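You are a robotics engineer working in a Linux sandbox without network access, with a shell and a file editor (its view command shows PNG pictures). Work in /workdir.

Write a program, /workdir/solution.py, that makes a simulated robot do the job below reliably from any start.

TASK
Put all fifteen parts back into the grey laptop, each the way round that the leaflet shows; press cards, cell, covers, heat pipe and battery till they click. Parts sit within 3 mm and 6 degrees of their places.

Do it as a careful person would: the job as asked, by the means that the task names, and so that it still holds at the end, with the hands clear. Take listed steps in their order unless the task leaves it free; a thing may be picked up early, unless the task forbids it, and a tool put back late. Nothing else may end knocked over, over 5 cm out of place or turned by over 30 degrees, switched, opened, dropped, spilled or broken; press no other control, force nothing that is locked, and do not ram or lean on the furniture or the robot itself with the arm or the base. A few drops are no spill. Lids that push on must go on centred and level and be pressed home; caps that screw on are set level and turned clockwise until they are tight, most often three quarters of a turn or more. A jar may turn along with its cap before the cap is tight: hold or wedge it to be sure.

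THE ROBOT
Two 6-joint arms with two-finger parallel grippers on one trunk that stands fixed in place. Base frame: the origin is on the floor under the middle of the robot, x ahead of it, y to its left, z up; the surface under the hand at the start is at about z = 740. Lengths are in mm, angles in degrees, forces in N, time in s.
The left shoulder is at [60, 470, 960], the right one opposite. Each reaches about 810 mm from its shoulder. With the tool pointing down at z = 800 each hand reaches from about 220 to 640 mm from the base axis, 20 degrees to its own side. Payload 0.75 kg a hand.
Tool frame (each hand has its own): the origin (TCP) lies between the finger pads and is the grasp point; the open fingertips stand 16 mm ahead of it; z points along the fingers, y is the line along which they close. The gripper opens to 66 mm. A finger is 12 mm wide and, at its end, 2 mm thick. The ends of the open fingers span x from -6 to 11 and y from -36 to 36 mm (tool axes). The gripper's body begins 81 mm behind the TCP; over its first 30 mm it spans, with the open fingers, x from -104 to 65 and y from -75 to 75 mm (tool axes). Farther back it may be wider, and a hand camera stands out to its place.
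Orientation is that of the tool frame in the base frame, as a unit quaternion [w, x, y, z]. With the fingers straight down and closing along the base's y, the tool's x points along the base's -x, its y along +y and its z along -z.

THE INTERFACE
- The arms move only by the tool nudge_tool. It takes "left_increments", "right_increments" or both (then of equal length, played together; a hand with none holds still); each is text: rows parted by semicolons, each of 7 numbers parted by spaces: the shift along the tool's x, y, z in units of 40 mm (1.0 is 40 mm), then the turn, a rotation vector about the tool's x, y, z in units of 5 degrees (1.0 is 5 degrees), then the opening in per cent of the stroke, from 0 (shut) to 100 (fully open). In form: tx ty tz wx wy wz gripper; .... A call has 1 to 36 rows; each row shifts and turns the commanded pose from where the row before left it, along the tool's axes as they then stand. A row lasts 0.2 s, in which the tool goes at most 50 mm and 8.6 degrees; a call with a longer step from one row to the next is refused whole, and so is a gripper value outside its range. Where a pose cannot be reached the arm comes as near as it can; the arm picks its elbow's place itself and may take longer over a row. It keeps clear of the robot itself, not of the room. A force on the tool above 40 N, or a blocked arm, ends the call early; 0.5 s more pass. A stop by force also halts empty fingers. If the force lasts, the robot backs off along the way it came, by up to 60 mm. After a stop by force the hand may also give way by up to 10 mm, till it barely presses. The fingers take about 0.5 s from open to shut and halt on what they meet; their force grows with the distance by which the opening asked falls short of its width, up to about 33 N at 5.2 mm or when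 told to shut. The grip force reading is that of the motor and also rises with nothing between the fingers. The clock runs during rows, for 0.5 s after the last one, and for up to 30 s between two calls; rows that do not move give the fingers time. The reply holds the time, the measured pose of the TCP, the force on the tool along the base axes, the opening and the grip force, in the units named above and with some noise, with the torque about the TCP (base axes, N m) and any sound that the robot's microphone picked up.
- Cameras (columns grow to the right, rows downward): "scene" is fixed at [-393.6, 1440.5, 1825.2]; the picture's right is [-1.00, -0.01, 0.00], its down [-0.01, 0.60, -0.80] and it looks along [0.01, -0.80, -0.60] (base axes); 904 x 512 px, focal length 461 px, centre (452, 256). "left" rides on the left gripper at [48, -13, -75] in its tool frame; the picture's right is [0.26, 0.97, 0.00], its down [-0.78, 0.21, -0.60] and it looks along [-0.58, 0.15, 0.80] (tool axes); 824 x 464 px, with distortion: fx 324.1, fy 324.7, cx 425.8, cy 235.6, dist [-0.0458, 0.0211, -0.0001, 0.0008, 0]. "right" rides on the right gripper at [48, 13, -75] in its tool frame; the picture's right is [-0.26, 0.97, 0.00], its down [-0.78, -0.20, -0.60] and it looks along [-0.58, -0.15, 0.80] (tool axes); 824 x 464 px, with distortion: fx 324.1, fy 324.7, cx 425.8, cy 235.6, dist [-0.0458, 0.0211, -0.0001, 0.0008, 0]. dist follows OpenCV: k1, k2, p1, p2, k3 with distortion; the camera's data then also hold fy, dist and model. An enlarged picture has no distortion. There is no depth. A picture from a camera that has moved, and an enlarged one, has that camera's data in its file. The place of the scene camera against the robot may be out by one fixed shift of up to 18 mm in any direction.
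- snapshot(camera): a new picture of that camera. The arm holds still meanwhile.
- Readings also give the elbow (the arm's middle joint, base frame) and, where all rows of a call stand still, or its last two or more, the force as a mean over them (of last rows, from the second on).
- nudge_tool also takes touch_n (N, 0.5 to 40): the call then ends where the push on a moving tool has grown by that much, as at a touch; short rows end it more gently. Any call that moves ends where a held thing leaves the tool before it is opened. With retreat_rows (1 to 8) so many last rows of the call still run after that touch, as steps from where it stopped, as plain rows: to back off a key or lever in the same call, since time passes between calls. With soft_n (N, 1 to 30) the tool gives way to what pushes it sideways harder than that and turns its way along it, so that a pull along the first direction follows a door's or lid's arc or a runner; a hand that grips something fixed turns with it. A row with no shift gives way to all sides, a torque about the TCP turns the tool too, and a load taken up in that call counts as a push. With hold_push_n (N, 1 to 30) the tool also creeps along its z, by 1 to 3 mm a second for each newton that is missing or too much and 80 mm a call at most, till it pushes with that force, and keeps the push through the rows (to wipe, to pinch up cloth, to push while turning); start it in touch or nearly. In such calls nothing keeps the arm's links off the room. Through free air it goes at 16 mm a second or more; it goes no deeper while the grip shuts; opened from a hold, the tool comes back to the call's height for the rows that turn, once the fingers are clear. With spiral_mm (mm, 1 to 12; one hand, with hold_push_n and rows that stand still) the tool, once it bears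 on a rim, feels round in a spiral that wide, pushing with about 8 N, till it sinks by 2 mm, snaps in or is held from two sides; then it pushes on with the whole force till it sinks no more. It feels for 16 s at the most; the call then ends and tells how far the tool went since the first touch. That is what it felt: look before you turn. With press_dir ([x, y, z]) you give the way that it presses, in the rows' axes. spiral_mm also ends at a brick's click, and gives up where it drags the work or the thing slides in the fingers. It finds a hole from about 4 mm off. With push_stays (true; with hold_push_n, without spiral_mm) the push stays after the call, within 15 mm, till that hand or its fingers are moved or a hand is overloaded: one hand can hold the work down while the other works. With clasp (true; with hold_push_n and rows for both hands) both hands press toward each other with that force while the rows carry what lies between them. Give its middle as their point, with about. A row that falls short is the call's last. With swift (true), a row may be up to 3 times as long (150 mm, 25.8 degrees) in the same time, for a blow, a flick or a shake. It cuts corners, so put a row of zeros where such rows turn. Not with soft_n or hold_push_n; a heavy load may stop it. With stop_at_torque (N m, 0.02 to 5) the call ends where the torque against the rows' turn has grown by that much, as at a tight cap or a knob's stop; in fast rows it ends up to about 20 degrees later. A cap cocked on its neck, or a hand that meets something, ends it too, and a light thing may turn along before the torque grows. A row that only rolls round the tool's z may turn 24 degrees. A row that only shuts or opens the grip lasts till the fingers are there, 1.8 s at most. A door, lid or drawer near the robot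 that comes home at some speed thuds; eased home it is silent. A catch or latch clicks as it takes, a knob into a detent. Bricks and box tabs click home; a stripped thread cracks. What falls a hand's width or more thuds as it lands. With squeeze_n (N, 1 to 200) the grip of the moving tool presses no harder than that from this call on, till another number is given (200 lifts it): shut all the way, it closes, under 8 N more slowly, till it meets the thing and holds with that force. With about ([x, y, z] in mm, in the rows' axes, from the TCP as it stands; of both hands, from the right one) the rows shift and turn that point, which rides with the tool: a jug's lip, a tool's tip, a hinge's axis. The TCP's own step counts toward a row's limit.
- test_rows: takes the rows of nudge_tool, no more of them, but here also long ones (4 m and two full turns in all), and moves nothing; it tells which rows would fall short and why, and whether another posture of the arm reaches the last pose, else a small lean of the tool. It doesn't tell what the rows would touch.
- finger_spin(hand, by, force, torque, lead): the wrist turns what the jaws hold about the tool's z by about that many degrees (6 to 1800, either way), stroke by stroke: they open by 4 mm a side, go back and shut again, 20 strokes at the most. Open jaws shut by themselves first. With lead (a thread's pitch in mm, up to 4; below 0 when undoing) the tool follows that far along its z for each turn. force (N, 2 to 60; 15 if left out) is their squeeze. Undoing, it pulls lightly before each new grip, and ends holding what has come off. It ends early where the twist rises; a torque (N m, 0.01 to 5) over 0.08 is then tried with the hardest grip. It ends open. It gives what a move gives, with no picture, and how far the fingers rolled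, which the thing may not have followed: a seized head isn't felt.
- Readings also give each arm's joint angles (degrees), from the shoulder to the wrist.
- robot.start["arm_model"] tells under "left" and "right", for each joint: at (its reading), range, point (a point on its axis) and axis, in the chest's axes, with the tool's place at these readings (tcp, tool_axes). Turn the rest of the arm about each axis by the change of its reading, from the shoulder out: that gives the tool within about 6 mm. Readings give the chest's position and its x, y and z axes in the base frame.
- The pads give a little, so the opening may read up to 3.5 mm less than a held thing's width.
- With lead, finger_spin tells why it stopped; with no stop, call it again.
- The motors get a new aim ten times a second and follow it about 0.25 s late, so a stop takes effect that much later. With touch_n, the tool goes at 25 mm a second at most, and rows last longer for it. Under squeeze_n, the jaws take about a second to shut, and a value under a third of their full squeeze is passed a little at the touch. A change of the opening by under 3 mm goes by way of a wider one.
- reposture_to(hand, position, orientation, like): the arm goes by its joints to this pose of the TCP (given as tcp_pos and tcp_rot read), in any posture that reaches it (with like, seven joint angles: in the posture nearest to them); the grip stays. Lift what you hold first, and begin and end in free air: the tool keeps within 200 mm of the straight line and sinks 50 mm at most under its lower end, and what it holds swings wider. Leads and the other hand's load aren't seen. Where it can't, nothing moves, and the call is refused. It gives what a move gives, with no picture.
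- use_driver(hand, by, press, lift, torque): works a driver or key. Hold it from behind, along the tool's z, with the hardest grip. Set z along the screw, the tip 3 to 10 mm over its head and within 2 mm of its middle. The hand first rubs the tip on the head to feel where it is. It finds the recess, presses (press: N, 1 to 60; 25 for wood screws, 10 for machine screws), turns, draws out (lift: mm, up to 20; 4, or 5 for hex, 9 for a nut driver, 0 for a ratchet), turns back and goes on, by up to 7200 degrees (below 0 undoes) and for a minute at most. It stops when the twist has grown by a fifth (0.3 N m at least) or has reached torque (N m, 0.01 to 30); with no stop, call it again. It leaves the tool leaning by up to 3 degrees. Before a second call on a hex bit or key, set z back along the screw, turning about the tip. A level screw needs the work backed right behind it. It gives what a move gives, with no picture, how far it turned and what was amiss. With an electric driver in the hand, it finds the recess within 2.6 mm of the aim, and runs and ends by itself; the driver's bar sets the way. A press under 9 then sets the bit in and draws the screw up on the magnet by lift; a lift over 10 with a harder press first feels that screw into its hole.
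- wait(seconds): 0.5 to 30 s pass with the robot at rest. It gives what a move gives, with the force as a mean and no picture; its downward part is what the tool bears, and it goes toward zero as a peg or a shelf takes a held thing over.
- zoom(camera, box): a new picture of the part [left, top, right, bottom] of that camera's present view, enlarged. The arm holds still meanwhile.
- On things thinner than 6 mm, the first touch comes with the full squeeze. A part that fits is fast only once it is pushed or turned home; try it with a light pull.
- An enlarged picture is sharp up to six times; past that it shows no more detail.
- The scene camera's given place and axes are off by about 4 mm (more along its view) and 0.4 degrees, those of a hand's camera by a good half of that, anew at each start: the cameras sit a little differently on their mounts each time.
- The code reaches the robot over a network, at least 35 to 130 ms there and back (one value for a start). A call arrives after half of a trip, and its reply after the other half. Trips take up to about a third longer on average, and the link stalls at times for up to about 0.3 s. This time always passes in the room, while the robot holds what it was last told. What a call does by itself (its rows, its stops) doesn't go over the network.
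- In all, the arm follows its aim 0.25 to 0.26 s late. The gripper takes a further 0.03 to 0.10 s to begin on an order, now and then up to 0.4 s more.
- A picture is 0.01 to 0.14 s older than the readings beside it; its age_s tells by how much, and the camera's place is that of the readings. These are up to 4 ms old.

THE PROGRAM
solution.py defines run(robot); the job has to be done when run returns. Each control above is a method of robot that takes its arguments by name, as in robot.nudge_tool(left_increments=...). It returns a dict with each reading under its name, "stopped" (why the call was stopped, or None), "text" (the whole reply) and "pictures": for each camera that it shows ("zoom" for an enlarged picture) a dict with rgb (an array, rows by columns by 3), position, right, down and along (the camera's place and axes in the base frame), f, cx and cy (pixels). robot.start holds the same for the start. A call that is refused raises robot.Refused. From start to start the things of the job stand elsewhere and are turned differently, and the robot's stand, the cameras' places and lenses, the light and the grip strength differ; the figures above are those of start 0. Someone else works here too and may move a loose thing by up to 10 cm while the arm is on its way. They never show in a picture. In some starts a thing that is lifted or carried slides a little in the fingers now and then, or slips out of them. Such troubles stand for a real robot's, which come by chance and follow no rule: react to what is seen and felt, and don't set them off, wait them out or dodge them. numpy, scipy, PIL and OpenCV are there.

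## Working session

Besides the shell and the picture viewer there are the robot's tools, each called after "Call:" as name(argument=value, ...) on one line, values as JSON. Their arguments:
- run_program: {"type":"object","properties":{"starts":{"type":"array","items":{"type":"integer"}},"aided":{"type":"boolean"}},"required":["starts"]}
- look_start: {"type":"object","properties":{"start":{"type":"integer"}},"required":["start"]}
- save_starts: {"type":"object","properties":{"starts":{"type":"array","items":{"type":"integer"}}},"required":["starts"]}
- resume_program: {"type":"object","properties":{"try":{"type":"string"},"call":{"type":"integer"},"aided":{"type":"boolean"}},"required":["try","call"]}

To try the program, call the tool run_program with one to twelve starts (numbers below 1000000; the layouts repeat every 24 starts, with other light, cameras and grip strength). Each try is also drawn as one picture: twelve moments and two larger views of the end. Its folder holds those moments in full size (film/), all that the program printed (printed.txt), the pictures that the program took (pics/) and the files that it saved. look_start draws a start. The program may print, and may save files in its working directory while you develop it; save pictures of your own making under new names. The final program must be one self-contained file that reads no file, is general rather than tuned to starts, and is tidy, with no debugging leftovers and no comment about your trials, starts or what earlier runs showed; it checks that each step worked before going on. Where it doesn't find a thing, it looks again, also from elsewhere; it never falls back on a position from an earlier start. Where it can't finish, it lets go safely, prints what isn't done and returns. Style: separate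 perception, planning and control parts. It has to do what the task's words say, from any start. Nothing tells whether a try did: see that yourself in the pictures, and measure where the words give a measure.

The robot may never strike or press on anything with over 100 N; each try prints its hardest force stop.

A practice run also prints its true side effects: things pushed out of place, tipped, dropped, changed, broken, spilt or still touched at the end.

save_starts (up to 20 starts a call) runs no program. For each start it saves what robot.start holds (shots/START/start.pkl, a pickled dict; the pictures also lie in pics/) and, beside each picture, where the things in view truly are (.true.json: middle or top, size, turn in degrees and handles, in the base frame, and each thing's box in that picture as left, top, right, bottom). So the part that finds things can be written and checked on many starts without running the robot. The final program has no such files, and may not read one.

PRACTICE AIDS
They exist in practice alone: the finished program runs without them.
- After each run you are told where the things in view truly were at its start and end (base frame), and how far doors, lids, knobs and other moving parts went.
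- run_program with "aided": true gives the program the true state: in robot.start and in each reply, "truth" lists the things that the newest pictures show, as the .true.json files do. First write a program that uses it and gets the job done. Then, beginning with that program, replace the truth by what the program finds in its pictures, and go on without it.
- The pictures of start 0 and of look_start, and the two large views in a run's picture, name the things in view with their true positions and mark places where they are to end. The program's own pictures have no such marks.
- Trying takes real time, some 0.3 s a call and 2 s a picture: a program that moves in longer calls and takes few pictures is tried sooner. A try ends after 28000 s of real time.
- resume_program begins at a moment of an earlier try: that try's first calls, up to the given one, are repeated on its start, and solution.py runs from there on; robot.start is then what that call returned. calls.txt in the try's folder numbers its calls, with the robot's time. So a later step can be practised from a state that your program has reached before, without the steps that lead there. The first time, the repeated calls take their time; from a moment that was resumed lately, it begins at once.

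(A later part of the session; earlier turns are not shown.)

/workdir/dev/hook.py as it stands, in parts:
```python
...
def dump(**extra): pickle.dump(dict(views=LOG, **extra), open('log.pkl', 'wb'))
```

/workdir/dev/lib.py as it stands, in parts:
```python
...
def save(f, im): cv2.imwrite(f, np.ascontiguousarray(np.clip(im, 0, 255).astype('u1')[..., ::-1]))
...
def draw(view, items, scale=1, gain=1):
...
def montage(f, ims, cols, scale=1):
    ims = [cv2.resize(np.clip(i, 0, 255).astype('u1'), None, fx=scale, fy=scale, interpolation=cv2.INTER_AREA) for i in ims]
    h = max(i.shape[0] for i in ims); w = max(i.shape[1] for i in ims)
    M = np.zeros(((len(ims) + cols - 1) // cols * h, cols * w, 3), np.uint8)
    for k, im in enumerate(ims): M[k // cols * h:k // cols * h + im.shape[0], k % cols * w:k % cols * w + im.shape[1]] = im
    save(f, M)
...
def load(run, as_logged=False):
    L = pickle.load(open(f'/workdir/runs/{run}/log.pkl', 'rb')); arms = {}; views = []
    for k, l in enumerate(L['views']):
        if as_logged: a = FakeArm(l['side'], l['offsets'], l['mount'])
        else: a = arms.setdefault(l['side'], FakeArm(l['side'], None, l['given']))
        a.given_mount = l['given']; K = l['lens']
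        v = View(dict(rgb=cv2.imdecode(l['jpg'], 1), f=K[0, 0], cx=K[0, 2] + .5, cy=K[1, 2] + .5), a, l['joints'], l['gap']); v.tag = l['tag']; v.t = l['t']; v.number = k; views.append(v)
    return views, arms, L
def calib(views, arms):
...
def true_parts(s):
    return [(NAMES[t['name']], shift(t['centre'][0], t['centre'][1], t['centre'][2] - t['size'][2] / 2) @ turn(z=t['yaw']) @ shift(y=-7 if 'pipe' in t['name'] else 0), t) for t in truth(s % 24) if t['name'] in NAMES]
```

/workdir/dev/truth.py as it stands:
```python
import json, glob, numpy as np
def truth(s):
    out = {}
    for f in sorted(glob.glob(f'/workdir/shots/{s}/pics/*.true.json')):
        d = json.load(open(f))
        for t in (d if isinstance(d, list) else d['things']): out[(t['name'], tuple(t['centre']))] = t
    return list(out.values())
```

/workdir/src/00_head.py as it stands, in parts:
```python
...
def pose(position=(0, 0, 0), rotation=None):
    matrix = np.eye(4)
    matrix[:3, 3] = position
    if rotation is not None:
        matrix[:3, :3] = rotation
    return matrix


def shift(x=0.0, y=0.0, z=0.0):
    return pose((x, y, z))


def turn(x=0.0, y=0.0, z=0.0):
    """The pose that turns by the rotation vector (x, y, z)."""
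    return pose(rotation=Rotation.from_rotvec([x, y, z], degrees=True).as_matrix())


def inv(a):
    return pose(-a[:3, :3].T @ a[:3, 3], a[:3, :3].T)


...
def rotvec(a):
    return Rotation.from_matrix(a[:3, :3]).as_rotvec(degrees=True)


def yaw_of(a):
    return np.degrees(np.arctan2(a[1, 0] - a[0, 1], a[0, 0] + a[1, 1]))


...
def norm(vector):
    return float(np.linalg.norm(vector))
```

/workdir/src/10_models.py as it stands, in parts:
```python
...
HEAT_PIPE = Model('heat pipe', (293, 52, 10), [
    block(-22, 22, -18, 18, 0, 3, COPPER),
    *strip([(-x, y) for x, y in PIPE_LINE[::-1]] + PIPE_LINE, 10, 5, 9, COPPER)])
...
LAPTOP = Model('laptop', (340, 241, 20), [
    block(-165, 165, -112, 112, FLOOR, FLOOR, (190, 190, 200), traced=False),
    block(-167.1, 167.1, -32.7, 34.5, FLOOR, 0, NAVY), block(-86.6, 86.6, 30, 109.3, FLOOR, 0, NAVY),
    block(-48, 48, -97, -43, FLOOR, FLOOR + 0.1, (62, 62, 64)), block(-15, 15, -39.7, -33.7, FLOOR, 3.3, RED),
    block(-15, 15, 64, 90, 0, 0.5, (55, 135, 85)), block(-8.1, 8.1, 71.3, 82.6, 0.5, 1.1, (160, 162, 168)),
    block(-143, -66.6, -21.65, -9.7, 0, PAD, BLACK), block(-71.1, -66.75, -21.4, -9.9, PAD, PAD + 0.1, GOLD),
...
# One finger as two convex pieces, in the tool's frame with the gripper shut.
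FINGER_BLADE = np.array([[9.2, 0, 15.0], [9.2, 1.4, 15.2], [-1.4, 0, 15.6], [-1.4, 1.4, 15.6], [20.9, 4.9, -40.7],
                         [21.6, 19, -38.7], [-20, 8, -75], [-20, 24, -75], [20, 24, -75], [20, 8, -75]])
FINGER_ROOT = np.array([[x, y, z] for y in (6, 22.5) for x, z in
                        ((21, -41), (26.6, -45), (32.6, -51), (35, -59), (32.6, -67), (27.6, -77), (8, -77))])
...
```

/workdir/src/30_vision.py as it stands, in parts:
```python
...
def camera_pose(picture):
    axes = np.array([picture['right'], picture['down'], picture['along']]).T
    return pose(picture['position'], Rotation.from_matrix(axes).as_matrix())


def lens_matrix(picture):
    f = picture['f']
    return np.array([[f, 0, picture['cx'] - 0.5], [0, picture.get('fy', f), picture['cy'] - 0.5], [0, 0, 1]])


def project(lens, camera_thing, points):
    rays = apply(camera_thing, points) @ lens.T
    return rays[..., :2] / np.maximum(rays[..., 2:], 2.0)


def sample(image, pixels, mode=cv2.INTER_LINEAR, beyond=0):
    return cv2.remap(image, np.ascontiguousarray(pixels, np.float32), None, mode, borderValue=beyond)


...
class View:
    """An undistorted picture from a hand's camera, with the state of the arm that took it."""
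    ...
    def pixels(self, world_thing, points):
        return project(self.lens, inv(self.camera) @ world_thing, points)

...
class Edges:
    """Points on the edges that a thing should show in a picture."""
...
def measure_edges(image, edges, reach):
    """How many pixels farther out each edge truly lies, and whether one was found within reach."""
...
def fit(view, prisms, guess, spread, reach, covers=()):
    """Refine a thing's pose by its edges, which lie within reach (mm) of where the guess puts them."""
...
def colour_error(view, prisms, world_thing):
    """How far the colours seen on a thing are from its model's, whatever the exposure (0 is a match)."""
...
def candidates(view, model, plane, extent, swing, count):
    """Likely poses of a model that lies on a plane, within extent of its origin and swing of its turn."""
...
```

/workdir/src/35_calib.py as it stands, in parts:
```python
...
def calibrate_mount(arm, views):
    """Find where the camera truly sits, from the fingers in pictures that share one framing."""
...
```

View /tmp/a.png

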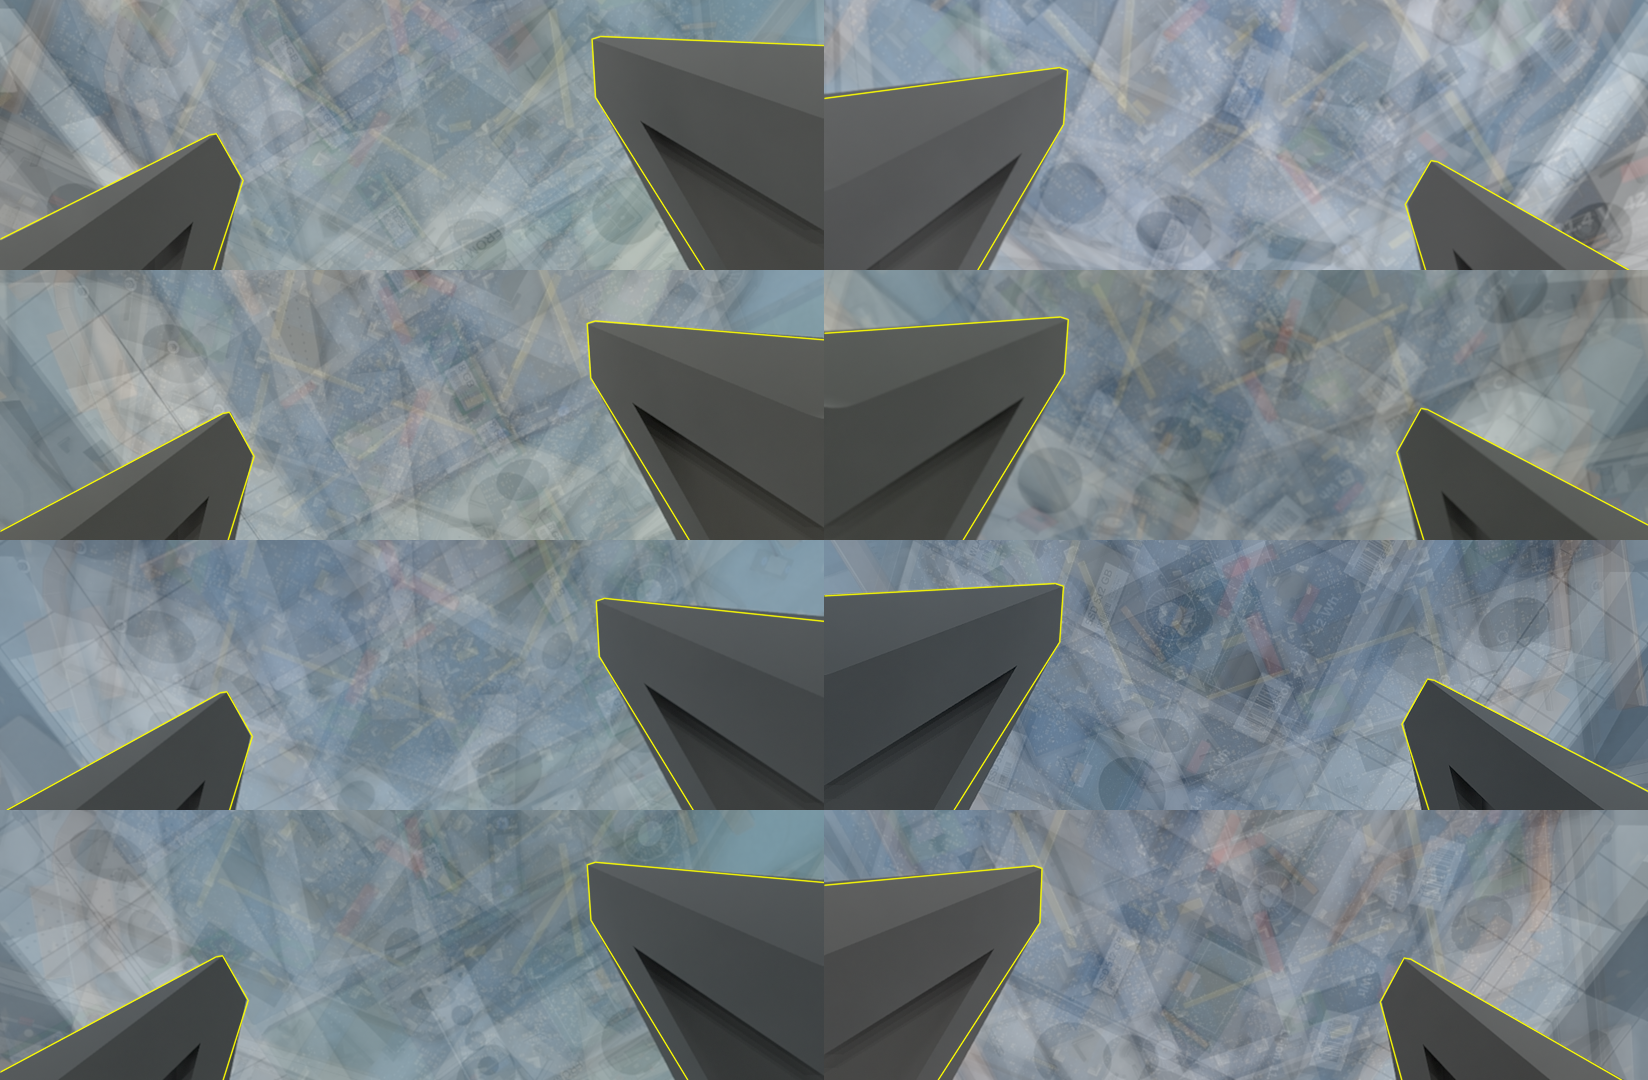

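```bash
cd /workdir; cat > /tmp/ff.py <<'E'
exec(open('/workdir/dev/lib.py').read())
D=[]
for s in (0,2,4,13):
    views,arms,L=load(f'009_start{s}')
    for a in arms.values():
        V=[v for v in views if v.arm is a]; calibrate_mount(a,V); D.append([np.mean([v.image for v in V],0),V[0].lens,V[0].gap,a.mount.copy(),a.given_mount,a.side])
B0=FINGER_BLADE.copy()
free=[(0,0),(0,2),(1,0),(1,1),(1,2),(2,0),(2,2),(3,0),(3,1),(3,2),(5,0),(5,1),(6,0),(6,1),(4,0)]
sig=np.array([.3,.3,.3,.3,.3,.3,.3,.3,.3,.3,2,2,5,1,1.])
def blade(p):
    B=B0.copy()
    for (i,j),x in zip(free,p): B[i,j]+=x
    return B
def meta(lens,mount,gap,B):
    out=[]
    for side in(-1,1):
        b=(B+[0,gap/2,0])*[1,side,1]; px=project(lens,inv(mount),b); h=cv2.convexHull(px.astype('f4'),returnPoints=False)[:,0]
        for a,c in zip(h,np.roll(h,-1)):
            al=px[c]-px[a]; n=np.array([al[1],-al[0]])/norm(al)
            for t in np.linspace(0,1,int(norm(b[c]-b[a])*2)+2)[1:-1]:
                if (b[a]*(1-t)+b[c]*t)[2]>-25: out.append((side,a,c,t,*n))
    return np.array(out)
def pts(m,B,gap):
    P=B[m[:,1].astype(int)]*(1-m[:,3:4])+B[m[:,2].astype(int)]*m[:,3:4]+[0,gap/2,0]; P[:,1]*=m[:,0]; return P
p=np.zeros(len(free)+6*len(D)); n=len(free)
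def M(k,p): q=p[n+6*k:n+6*k+6]; return shift(*q[:3])@D[k][3]@turn(*q[3:])
for reach in (10,6,4,2,2):
    B=blade(p); O=[]
    for k,(im,lens,gap,m0,g,side) in enumerate(D):
        m=meta(lens,M(k,p),gap,B); px=project(lens,inv(M(k,p)),pts(m,B,gap)); ok=((px>12)&(px<np.array(im.shape[1::-1])-12)).all(1); m=m[ok]; px=px[ok]
        off,f=measure_edges(im,Edges(None,px,m[:,4:6],-np.ones((len(m),3)),None),reach); O.append((m[f],(px+off[:,None]*m[:,4:6])[f]))
    def res(p):
        B=blade(p); r=[p[:n]/sig]
        for k,(m,t) in enumerate(O):
            r.append(((project(D[k][1],inv(M(k,p)),pts(m,B,D[k][2]))-t)*m[:,4:6]).sum(1)/(reach/2)*0.7); r.append((M(k,p)[:3,3]-D[k][4][:3,3])/1.5); r.append(p[n+6*k+3:n+6*k+6]/0.25)
        return np.concatenate(r)
    R=least_squares(res,p,loss='cauchy'); p=R.x; print(reach,np.median(abs(R.fun)),len(R.fun))
print(blade(p).round(2).tolist())
for k in range(len(D)): print(D[k][5],M(k,p)[:3,3]-D[k][4][:3,3],p[n+6*k:n+6*k+6])
E
python /tmp/ff.py
```

```text
10 0.019363925290612576 2479
6 0.02592463140035354 2407
4 0.03156691357217194 2385
2 0.055657446890478225 2385
2 0.054552447468853335 2386
[[9.12, 0.0, 15.05], [9.1, 1.57, 15.29], [-0.91, 0.0, 15.13], [-1.4, 1.4, 15.6], [20.9, 4.9, -40.7], [20.63, 23.03, -38.7], [-29.81, 7.4, -75.0], [-20.0, 24.0, -75.0], [20.0, 24.0, -75.0], [20.0, 8.0, -75.0]]
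right [-2.61  0.64  1.49] [ 0.34 -0.22 -0.09 -0.17  0.17  0.01]
left [ 1.75 -1.07  1.85] [ 0.06  0.01 -0.18  0.01 -0.02 -0.02]
right [ 0.29  0.08 -2.3 ] [ 0.03 -0.3  -0.33  0.11  0.15 -0.1 ]
left [-0.03 -0.45 -2.84] [ 0.06  0.15 -0.11  0.01 -0.09  0.04]
right [0.41 0.72 1.23] [-0.22 -0.1  -0.39  0.21  0.01  0.06]
left [-0.54  0.72 -0.34] [ 0.36 -0.04 -0.04 -0.21 -0.05 -0.01]
right [0.76 1.11 0.09] [ 0.06  0.09 -0.17 -0.01 -0.02 -0.04]
left [ 2.84  2.09 -0.57] [-0.22 -0.46 -0.31  0.15  0.26  0.03]
```

```bash
cd /workdir; python - <<'E'
s=open('src/10_models.py').read()
a=s.index('FINGER_BLADE ='); b=s.index('FINGER_ROOT =')
s=s[:a]+'''FINGER_BLADE = np.array([[9.1, 0, 15.1], [9.1, 1.55, 15.3], [-0.9, 0, 15.1], [-0.9, 1.4, 15.3], [20.9, 4.9, -40.7],
                         [20.6, 23, -38.7], [-29.8, 7.4, -75], [-29, 24, -75], [20, 24, -75], [20, 8, -75]])
'''+s[b:]
open('src/10_models.py','w').write(s)
E
python - <<'E'
exec(open('/workdir/dev/lib.py').read())
for s in range(24):
    T=truth(s); lap=[t for t in T if 'grey' in t['name'] or t['name'].endswith('laptop')]
    P=true_parts(s)
    print(s,len(P),[(t['name'],t['centre'],t['yaw']) for t in lap],[(t['centre'],t['yaw']) for m,p,t in P if m is HEAT_PIPE])
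print({t['name'] for s in range(24) for t in truth(s)})
E
```

```text
0 15 [] [([266.0, -1.0, 754.0], -86.0)]
1 15 [] [([311.0, -5.0, 754.0], -91.0)]
2 15 [] [([357.0, -25.0, 754.0], -98.0)]
3 15 [] [([309.0, -13.0, 754.0], -98.0)]
4 15 [] [([407.0, 33.0, 754.0], -96.0)]
5 15 [] [([354.0, 29.0, 754.0], -90.0)]
6 15 [] [([263.0, 45.0, 754.0], -91.0)]
7 15 [] [([267.0, 139.0, 754.0], -97.0)]
8 15 [] [([312.0, -64.0, 754.0], -84.0)]
9 15 [] [([302.0, 0.0, 754.0], -85.0)]
10 15 [] [([309.0, 52.0, 754.0], -85.0)]
11 15 [] [([262.0, 43.0, 754.0], -83.0)]
12 15 [] [([320.0, 101.0, 754.0], -91.0)]
13 15 [] [([349.0, 117.0, 754.0], -93.0)]
14 14 [] [([355.0, -36.0, 754.0], -95.0)]
15 15 [] [([314.0, 94.0, 754.0], -88.0)]
16 14 [] [([255.0, 41.0, 754.0], -84.0)]
17 15 [] [([287.0, -45.0, 754.0], -88.0)]
18 15 [] [([263.0, 98.0, 754.0], -92.0)]
19 15 [] [([307.0, 52.0, 754.0], -83.0)]
20 15 [] [([265.0, 6.0, 754.0], -91.0)]
21 15 [] [([317.0, 66.0, 754.0], -95.0)]
22 14 [] [([256.0, -58.0, 754.0], -88.0)]
23 15 [] [([366.0, 33.0, 754.0], -89.0)]
{'clock cell', 'red port board', 'green memory module', 'perforated shield', 'laptop touchpad', 'blue heat spreader', 'pipe rest', 'wide parts board', 'slim battery', 'touchpad bracket', 'copper heat pipe', 'black drive card', 'white wireless card', 'laptop speaker', 'cooling fan'}
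```

```bash
cd /workdir; cat > /tmp/det.py <<'E'
exec(open('/workdir/dev/lib.py').read())
s=int(sys.argv[1])
views,arms,L=load(f'009_start{s}')
lap,miss,S=calib(views,arms)
P=true_parts(s)
ims=[]
for v in views:
    if v.tag in('sweep','first'):
        items=[]
        for m,T,t in P:
            px=v.pixels(T,[0,0,0])
            if 0<px[0]<824 and 0<px[1]<460:
                c=candidates(v,m,T,(25,25),10,1)
                if not c: print(v.number,m.name,'none'); continue
                f=fit(v,m.prisms,c[0],(5,5,4,5,5,5),3); items.append((m.prisms,f.pose))
                d=inv(T)@f.pose
                print(v.number,m.name,t['tilt'],'sup %.2f len %.0f col %.2f'%(f.support,f.length,colour_error(v,m.prisms,f.pose)),f.pose[:3,3]-T[:3,3],rotvec(d))
        ims.append(draw(v,items))
montage('/tmp/a.png',ims,2,1)
E
python /tmp/det.py 13
```

```text
0 speaker 0 sup 0.95 len 324 col 0.04 [ 8.33  1.69 -4.76] [-2.38  2.59  0.51]
0 fan 9 sup 0.98 len 277 col 0.08 [ 9.93  2.7  -5.2 ] [1.84 8.84 0.73]
0 memory module 0 sup 0.99 len 487 col 0.15 [ 6.84  2.53 -2.02] [ 0.34 -3.27  0.14]
0 memory module 0 sup 1.00 len 487 col 0.16 [ 7.67  2.43 -3.99] [ 0.09 -7.08  0.21]
0 port board 0 sup 0.88 len 232 col 0.11 [10.04  4.37 -6.97] [ 3.06 -1.67 -0.21]
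0 shield 0 sup 1.00 len 826 col 0.35 [ 6.55  1.73 -1.4 ] [0.36 0.08 0.82]
1 speaker 0 sup 1.00 len 151 col 0.05 [ 7.02  2.56 -5.91] [ 0.42 -0.68  0.03]
3 fan 0 sup 0.96 len 346 col 0.09 [ 1.48  3.72 -2.07] [-0.54  0.69  0.72]
3 wireless card 0 sup 0.27 len 125 col 0.31 [-14.52 -24.11  -0.76] [ 0.12 -2.72  0.52]
3 clock cell none
3 heat pipe 0 sup 0.76 len 621 col 0.08 [ -3.33  -5.16 -19.58] [-7.75 -7.23  2.46]
3 heat spreader 0 sup 0.94 len 700 col 0.16 [ 1.82  3.91 -1.58] [-3.43  0.89  0.42]
4 touchpad 0 sup 0.98 len 416 col 0.07 [ 0.78  4.53 -5.24] [ 0.55 -0.26  0.52]
4 speaker none
4 fan 0 sup 0.97 len 322 col 0.11 [ 2.81  2.63 -1.76] [-0.29 -3.41  0.74]
4 drive card 0 sup 0.97 len 284 col 0.09 [ 1.47  5.47 -8.85] [-7.48  4.65  1.25]
4 wireless card 0 sup 0.91 len 198 col 0.18 [3.74 4.54 0.6 ] [ 1.35 -8.45  0.24]
4 clock cell 0 sup 0.79 len 63 col 0.02 [2.79 4.35 2.59] [ 0.85  3.43 -0.03]
4 heat spreader 0 sup 0.98 len 694 col 0.14 [ 3.42  3.2  -1.48] [-1.11 -0.04  0.46]
4 battery 0 sup 0.62 len 599 col 0.08 [ 4.71  1.39 -0.9 ] [12.11 -3.07 -1.13]
5 touchpad 0 sup 0.97 len 419 col 0.08 [ 2.66  1.38 -4.31] [1.73 0.13 0.45]
5 speaker 0 sup 0.95 len 245 col 0.05 [ 3.12  5.51 -2.53] [-0.6  -3.81  1.12]
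5 fan 0 sup 0.94 len 322 col 0.10 [ 4.18  0.16 -4.79] [ 3.05 -0.55  0.74]
5 drive card 0 sup 0.92 len 290 col 0.08 [ 4.02  2.27 -2.95] [11.58 -2.03  0.21]
5 battery 0 sup 0.99 len 720 col 0.08 [ 4.8   0.13 -1.88] [-1.31  0.37  0.95]
6 memory module 0 sup 1.00 len 235 col 0.12 [ 6.67  2.16 -5.41] [ 1.33 -1.36 -0.43]
6 memory module 0 sup 0.17 len 360 col 0.63 [-21.22   4.03   0.63] [ 2.54 -1.16  8.61]
6 wireless card 0 sup 0.88 len 135 col 0.21 [0.61 3.09 0.07] [ 1.34 -4.43 -2.02]
6 clock cell 0 sup 0.96 len 63 col 0.02 [ 0.12  4.41 -0.55] [1.97 1.76 0.  ]
6 heat spreader 0 sup 0.79 len 147 col 0.22 [-0.86  1.17  1.58] [-1.69  0.84  0.26]
6 shield 0 sup 1.00 len 770 col 0.30 [ 4.41  2.   -0.69] [ 0.07 -0.52  1.  ]
```

View /tmp/a.png

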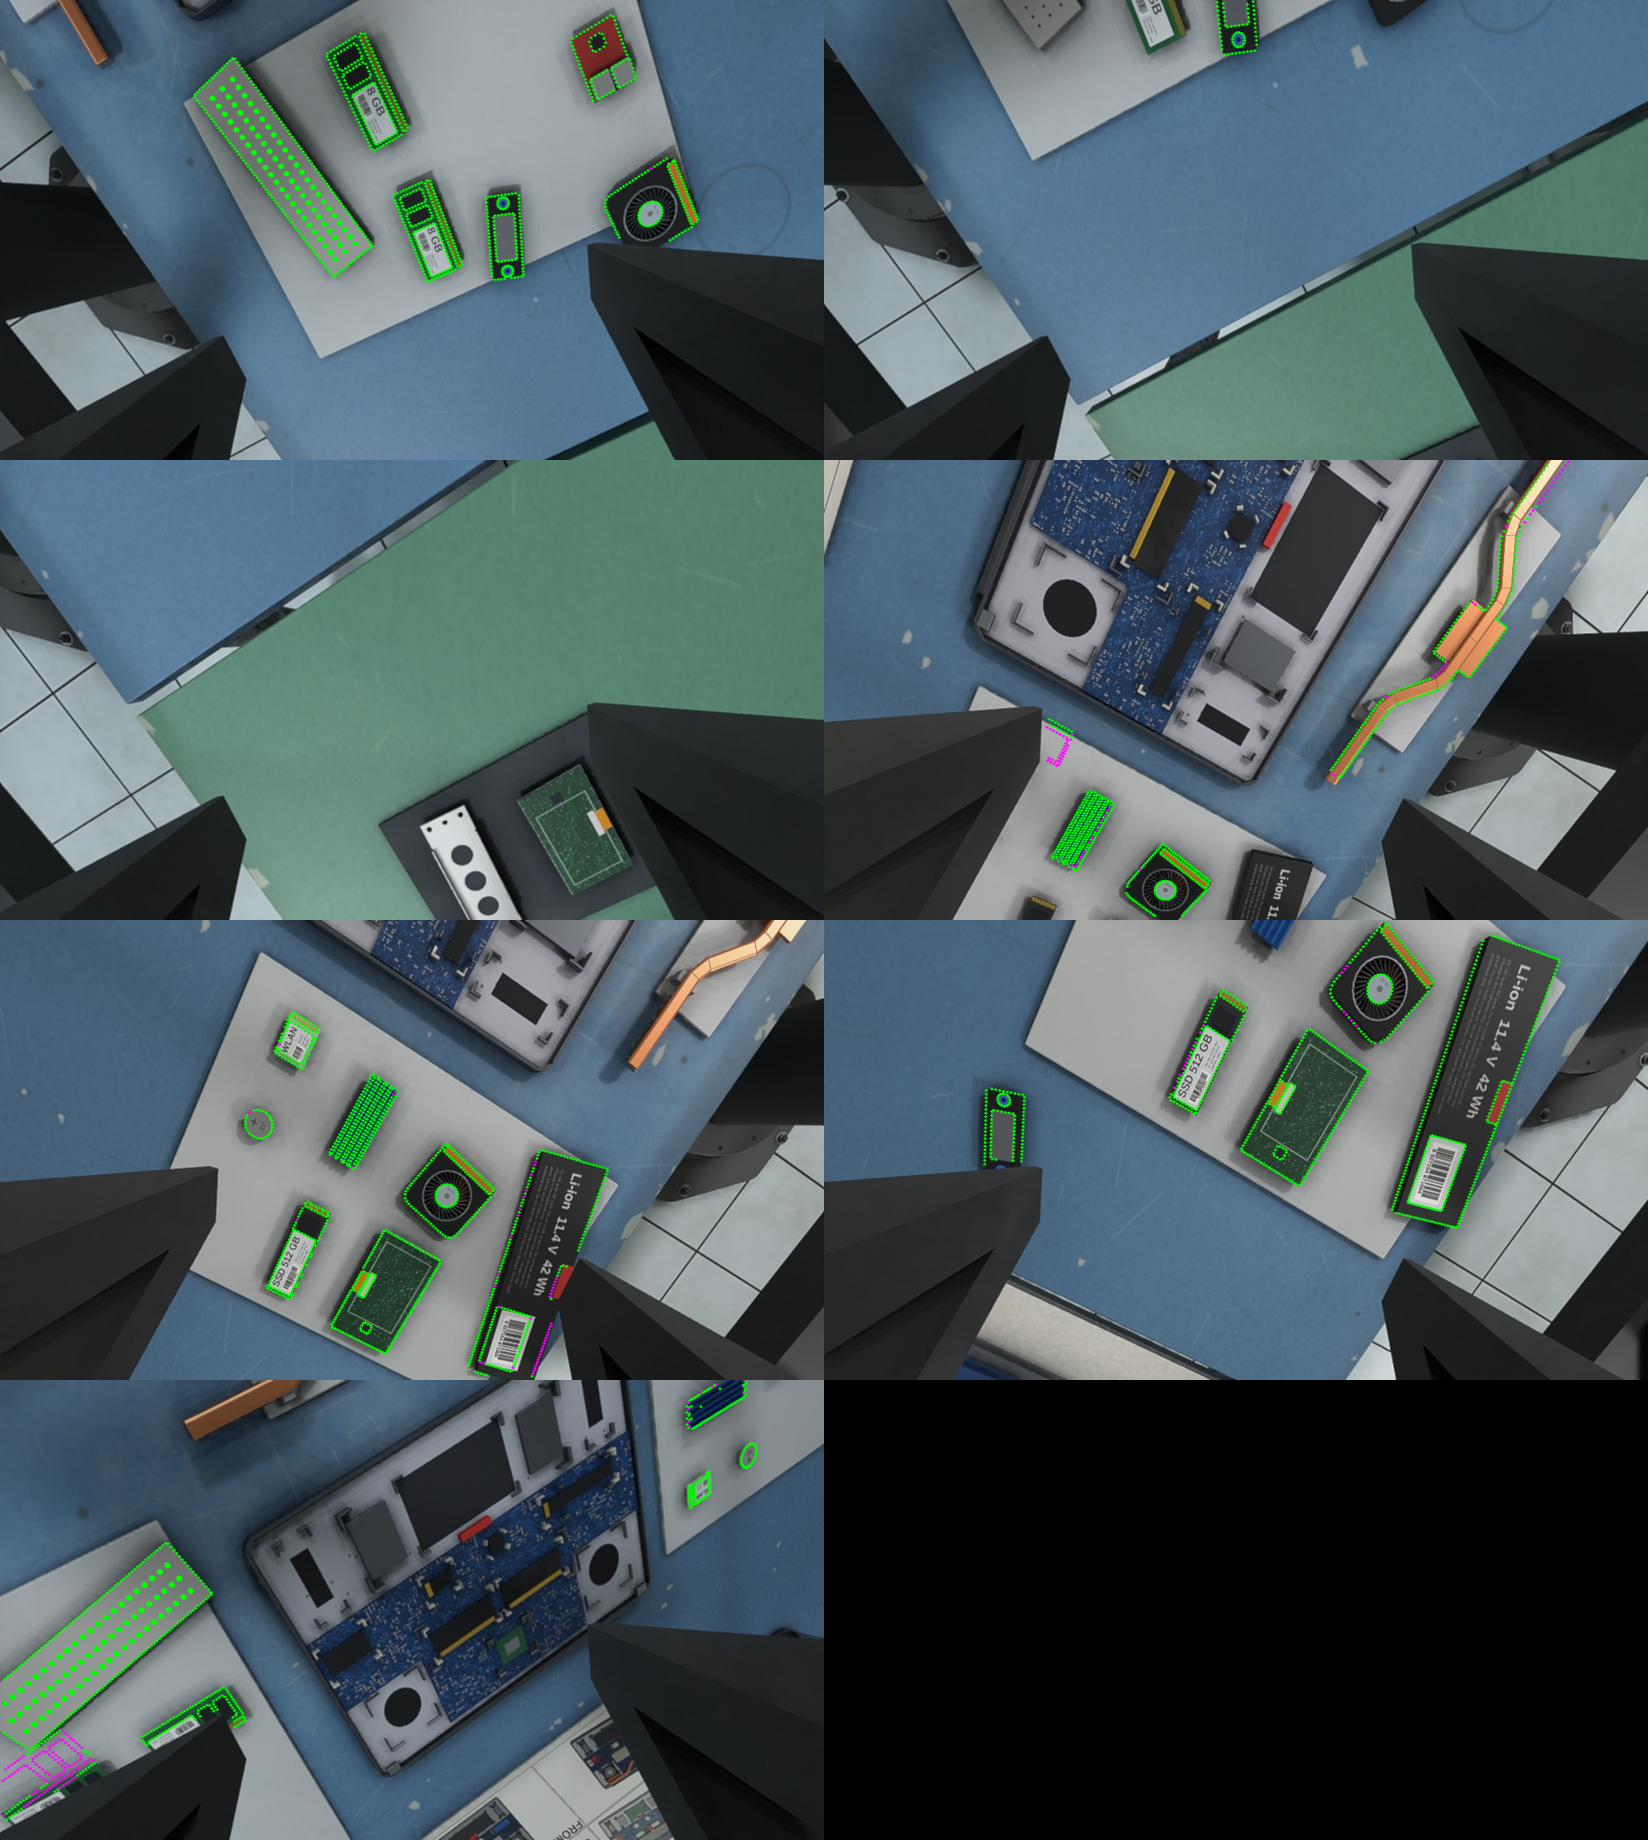

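```bash
cd /workdir; cat dev/guides.py; cat > /tmp/ortho.py <<'E'
exec(open('/workdir/dev/lib.py').read())
D=pickle.load(open('/tmp/lapdata.pkl','rb'))
print(type(D[0]),len(D[0]))
E
python /tmp/ortho.py; ls /tmp/*.png /tmp/*.pkl dev/*.p* | head -80
```

```text
exec(open('src/00_head.py').read()); exec(open('dev/core0.py').read())
L = pickle.load(open('runs/008_start0/log.pkl', 'rb')); TT = pickle.load(open('dev/T008.pkl', 'rb'))
L6 = pickle.load(open('runs/006_start0/log.pkl', 'rb')); T6 = pickle.load(open('dev/T006.pkl', 'rb'))
V = {k: (View(L[k]['pic']), T) for k, T in TT.items()}
V.update({100 + k: (View(L6[k]['pic']), T6[k]) for k in range(1, 28, 2)})
# per corner: crops from the sharpest views, with a post drawn at the part's corner, ticks every 2 mm of height
def crop(k, P, sx, sy, z0, half=13, n=260):
    v, T = V[k]; c = v.project(T, [P[0], P[1], z0 + 3]); d = apply(T, [P[0], P[1], z0])[2]; s = half * v.matrix[0, 0] / d
    if not (s * .5 < c[0] < v.size[0] - s * .5 and s * .5 < c[1] < v.size[1] - s * .5): return None
    A = np.array([[n / 2 / s, 0, n / 2 - c[0] * n / 2 / s], [0, n / 2 / s, n / 2 - c[1] * n / 2 / s]])
    im = cv2.warpAffine(v.image, A, (n, n), flags=cv2.INTER_CUBIC); im = (255 * (im.clip(0, 255) / 255) ** 0.7).astype('u1')
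    pr = lambda p: tuple(((v.project(T, p) @ A[:, :2].T + A[:, 2]) * 16).astype(int))
    for z, col in ((z0, (255, 0, 0)), (z0 + 4, (0, 255, 0))):
        cv2.line(im, pr([P[0], P[1], z]), pr([P[0] - sx * 9, P[1], z]), col, 1, cv2.LINE_AA, 4); cv2.line(im, pr([P[0], P[1], z]), pr([P[0], P[1] - sy * 9, z]), col, 1, cv2.LINE_AA, 4)
    return s, im
def row(name, u, v, a, b, z0, n=7):
    c = [x for sx in (-1, 1) for sy in (-1, 1) for k in V if (x := crop(k, (u + sx * a / 2, v + sy * b / 2), sx, sy, z0)) and (k < 100)]
    c = [x[1] for x in sorted(c, key=lambda x: -x[0])[:n]]; c += [np.zeros((260, 260, 3), 'u1')] * (n - len(c))
    cv2.putText(c[0], name, (3, 15), 0, 0.6, (255, 255, 0), 2); return np.hstack(c)
save('/tmp/m.png', np.vstack([row('mem', -39.3, 28.7, 70, 30, 2), row('drive', -104.5, -15.8, 80, 22, 2), row('fan', -121, 65, 54, 54, -2.4), row('spk', -137, -72, 24, 62, -2.4), row('batt', 0, -70, 196, 56, 3), row('pipe', 0, 77, 44, 38, 2)]))
<class 'tuple'> 5
/tmp/a.png
/tmp/lapP.pkl
/tmp/lapdata.pkl
/tmp/m.png
/tmp/m2.png
/tmp/o.png
/tmp/sc0.png
/tmp/sc1.png
dev/T006.pkl
dev/T008.pkl
dev/ba.py
dev/ba0.pkl
dev/ba1.pkl
dev/ba2.pkl
dev/base.py
dev/core0.py
dev/e1.py
dev/e2.py
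dev/e3.py
dev/e4.py
dev/e5.py
dev/fitguide.py
dev/fitlap.py
dev/guides.py
dev/hook.py
dev/kin.py
dev/lapfit.pkl
dev/lib.py
dev/lm.py
dev/map.pkl
dev/mkmap.py
dev/mont.py
dev/ortho_scene.py
dev/partortho.py
dev/partortho2.py
dev/refine.py
dev/truth.py
dev/vis.py
dev/x1.py
```

```bash
cd /workdir; cat > /tmp/ortho.py <<'E'
exec(open('/workdir/dev/lib.py').read())
D=pickle.load(open('/tmp/lapdata.pkl','rb'))
print([type(x).__name__ for x in D[0]],[getattr(x,'shape',x if isinstance(x,(int,float,str)) else None) for x in D[0]])
E
python /tmp/ortho.py
```

```text
['ndarray', 'ndarray', 'ndarray', 'ndarray', 'ndarray'] [(460, 824, 3), (3, 3), (460, 824), (4, 4), (4, 4)]
```

```bash
cd /workdir; cat > /tmp/ortho.py <<'E'
exec(open('/workdir/dev/lib.py').read())
D=pickle.load(open('/tmp/lapdata.pkl','rb'))
r=0.2; us=np.arange(-175,175,r); vs=np.arange(125,-125,-r); U,V=np.meshgrid(us,vs); P=np.dstack([U,V,np.full(U.shape,3.0)])
best=np.zeros(U.shape); out=np.zeros(U.shape+(3,),'f4')
for im,lens,hid,cam,T in D:
    C=inv(cam)@T; px=project(lens,C,P); eye=inv(C)[:3,3]
    ok=sample(1-hid.astype('u1'),px,cv2.INTER_NEAREST); d=np.linalg.norm(P-eye,axis=2); cosv=(eye[2]-3)/d
    w=ok*(lens[0,0]/d)**2*cosv**30*1e3+ok*1e-6; w=w**2
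    out+=sample(im,px)*w[...,None]; best+=w
out=out/(best[...,None]+1e-30); out=(255*(out.clip(0,255)/255)**0.7).astype('u1')
for u in range(-170,171,10):
    x=int((u+175)/r); cv2.line(out,(x,0),(x,8),(255,255,0),1); cv2.putText(out,str(u),(x-12,22),0,0.4,(255,255,0),1)
    for v in range(-120,121,10): cv2.circle(out,(x,int((125-v)/r)),1,(255,0,0),-1)
for v in range(-120,121,10): cv2.putText(out,str(v),(0,int((125-v)/r)+4),0,0.4,(255,255,0),1)
save('/tmp/o.png',out)
E
python /tmp/ortho.py
```

```text
(no output)
```

View /tmp/o.png

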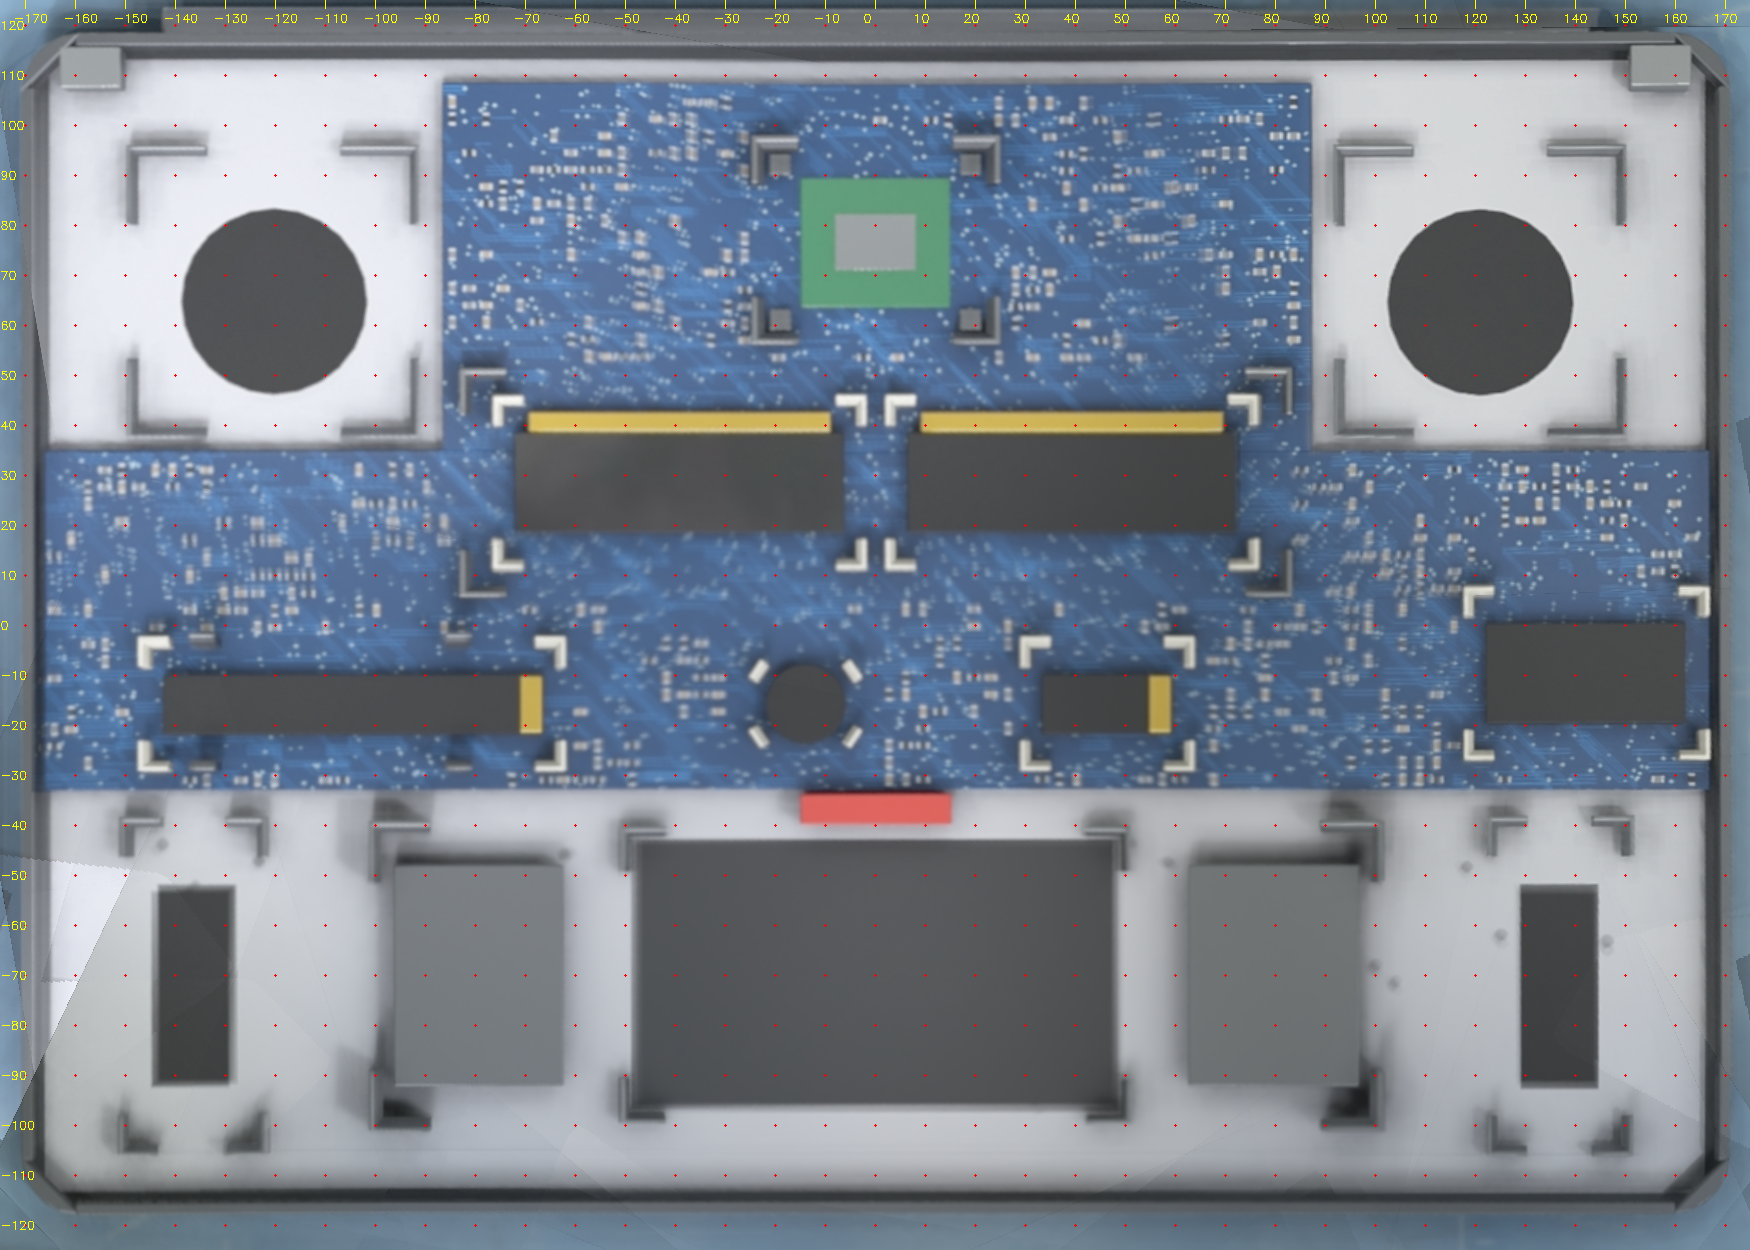

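```bash
cd /workdir; cat > /tmp/lp.py <<'E'
exec(open('/workdir/dev/lib.py').read())
out={}
for s in range(24):
    st=pickle.load(open(f'shots/{s}/start.pkl','rb')); p=st['pictures']['scene']
    v=View.__new__(View); v.image=np.asarray(p['rgb'],'f4'); v.lens=lens_matrix(p); v.camera=camera_pose(p); v.hidden=np.zeros(v.image.shape[:2],'u1')
    # offset of the scene camera from the true boxes
    T=[t for t in json.load(open(glob.glob(f'shots/{s}/pics/*scene.true.json')[0]))] if isinstance(json.load(open(glob.glob(f'shots/{s}/pics/*scene.true.json')[0])),list) else json.load(open(glob.glob(f'shots/{s}/pics/*scene.true.json')[0]))['things']
    key=[k for k in T[0] if 'box' in k][0]
    d=np.median([np.mean(np.reshape(t[key],(2,2)),0)-v.pixels(np.eye(4),t['centre']) for t in T],0); v.lens[:2,2]+=d
    C=candidates(v,LAPTOP,shift(520,50,750)@turn(z=-90),(200,200),6,1)
    out[s]=C[0]; P=true_parts(s)
    print(s,C[0][:2,3],round(yaw_of(C[0])),d,[(t['centre'][:2],t['yaw']) for t in truth(s) if 'board' in t['name'] and 'port' not in t['name'] or 'rest' in t['name']])
pickle.dump(out,open('dev/laps.pkl','wb'))
E
python /tmp/lp.py
```

```text
Traceback (most recent call last):
  File "/tmp/lp.py", line 9, in <module>
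    d=np.median([np.mean(np.reshape(t[key],(2,2)),0)-v.pixels(np.eye(4),t['centre']) for t in T],0); v.lens[:2,2]+=d
                                    ~^^^^^
KeyError: 'box'
```

```bash
cd /workdir; sed -i 's/for t in T\],0)/for t in T if key in t],0)/' /tmp/lp.py; python /tmp/lp.py
```

```text
0 [447.  24.] -90 [-1.51  2.2 ] [([416.0, 378.0], -91.0)]
1 [495. -24.] -90 [ 0.73 -2.07] [([450.0, 305.0], -90.0)]
2 [543. -69.] -90 [-0.49  2.74] [([363.0, -26.0], -98.0)]
3 [492. -18.] -90 [-2.61  0.78] [([315.0, -14.0], -98.0)]
4 [597.  27.] -90 [-0.63  1.68] [([532.0, 380.0], -88.0)]
5 [543. -18.] -90 [1.83 3.16] [([360.0, 29.0], -90.0)]
6 [441.  84.] -90 [-0.04  0.92] [([269.0, 45.0], -91.0)]
7 [441. 132.] -90 [-5.    0.91] [([273.0, 138.0], -97.0)]
8 [498. -21.] -90 [-1.71  5.45] [([473.0, 356.0], -88.0)]
9 [498. -21.] -90 [-0.37  5.54] [([430.0, 302.0], -91.0)]
10 [498.  27.] -90 [ 0.08 -2.89] [([315.0, 52.0], -85.0)]
11 [447.  27.] -90 [3.64 4.03] [([430.0, 380.0], -105.0)]
12 [489.  81.] -92 [-3.59 -0.26] [([450.0, 405.0], -90.0)]
13 [543. 135.] -90 [ 2.6  -1.31] [([355.0, 116.0], -93.0)]
14 [543. -18.] -90 [ 2.18 -5.79] [([361.0, -36.0], -95.0), ([500.0, 305.0], -90.0)]
15 [492.  81.] -90 [ 0.   -0.57] [([320.0, 94.0], -88.0)]
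16 [444.  27.] -90 [ 4.41 -1.83] [([395.0, 348.0], -88.0), ([261.0, 42.0], -84.0)]
17 [495. -69.] -90 [-0.74  2.27] [([293.0, -45.0], -88.0)]
18 [450.  81.] -88 [-1.91  2.47] [([269.0, 97.0], -92.0)]
19 [492.  33.] -90 [2.18 5.37] []
20 [444.  30.] -90 [-4.9   3.01] [([419.0, 366.0], -77.0)]
21 [495.  78.] -90 [0.45 0.45] [([323.0, 66.0], -95.0)]
22 [447. -27.] -90 [0.3  1.63] [([262.0, -58.0], -88.0), ([400.0, 305.0], -90.0)]
23 [540.  33.] -90 [-2.73  1.41] [([372.0, 33.0], -89.0)]
```

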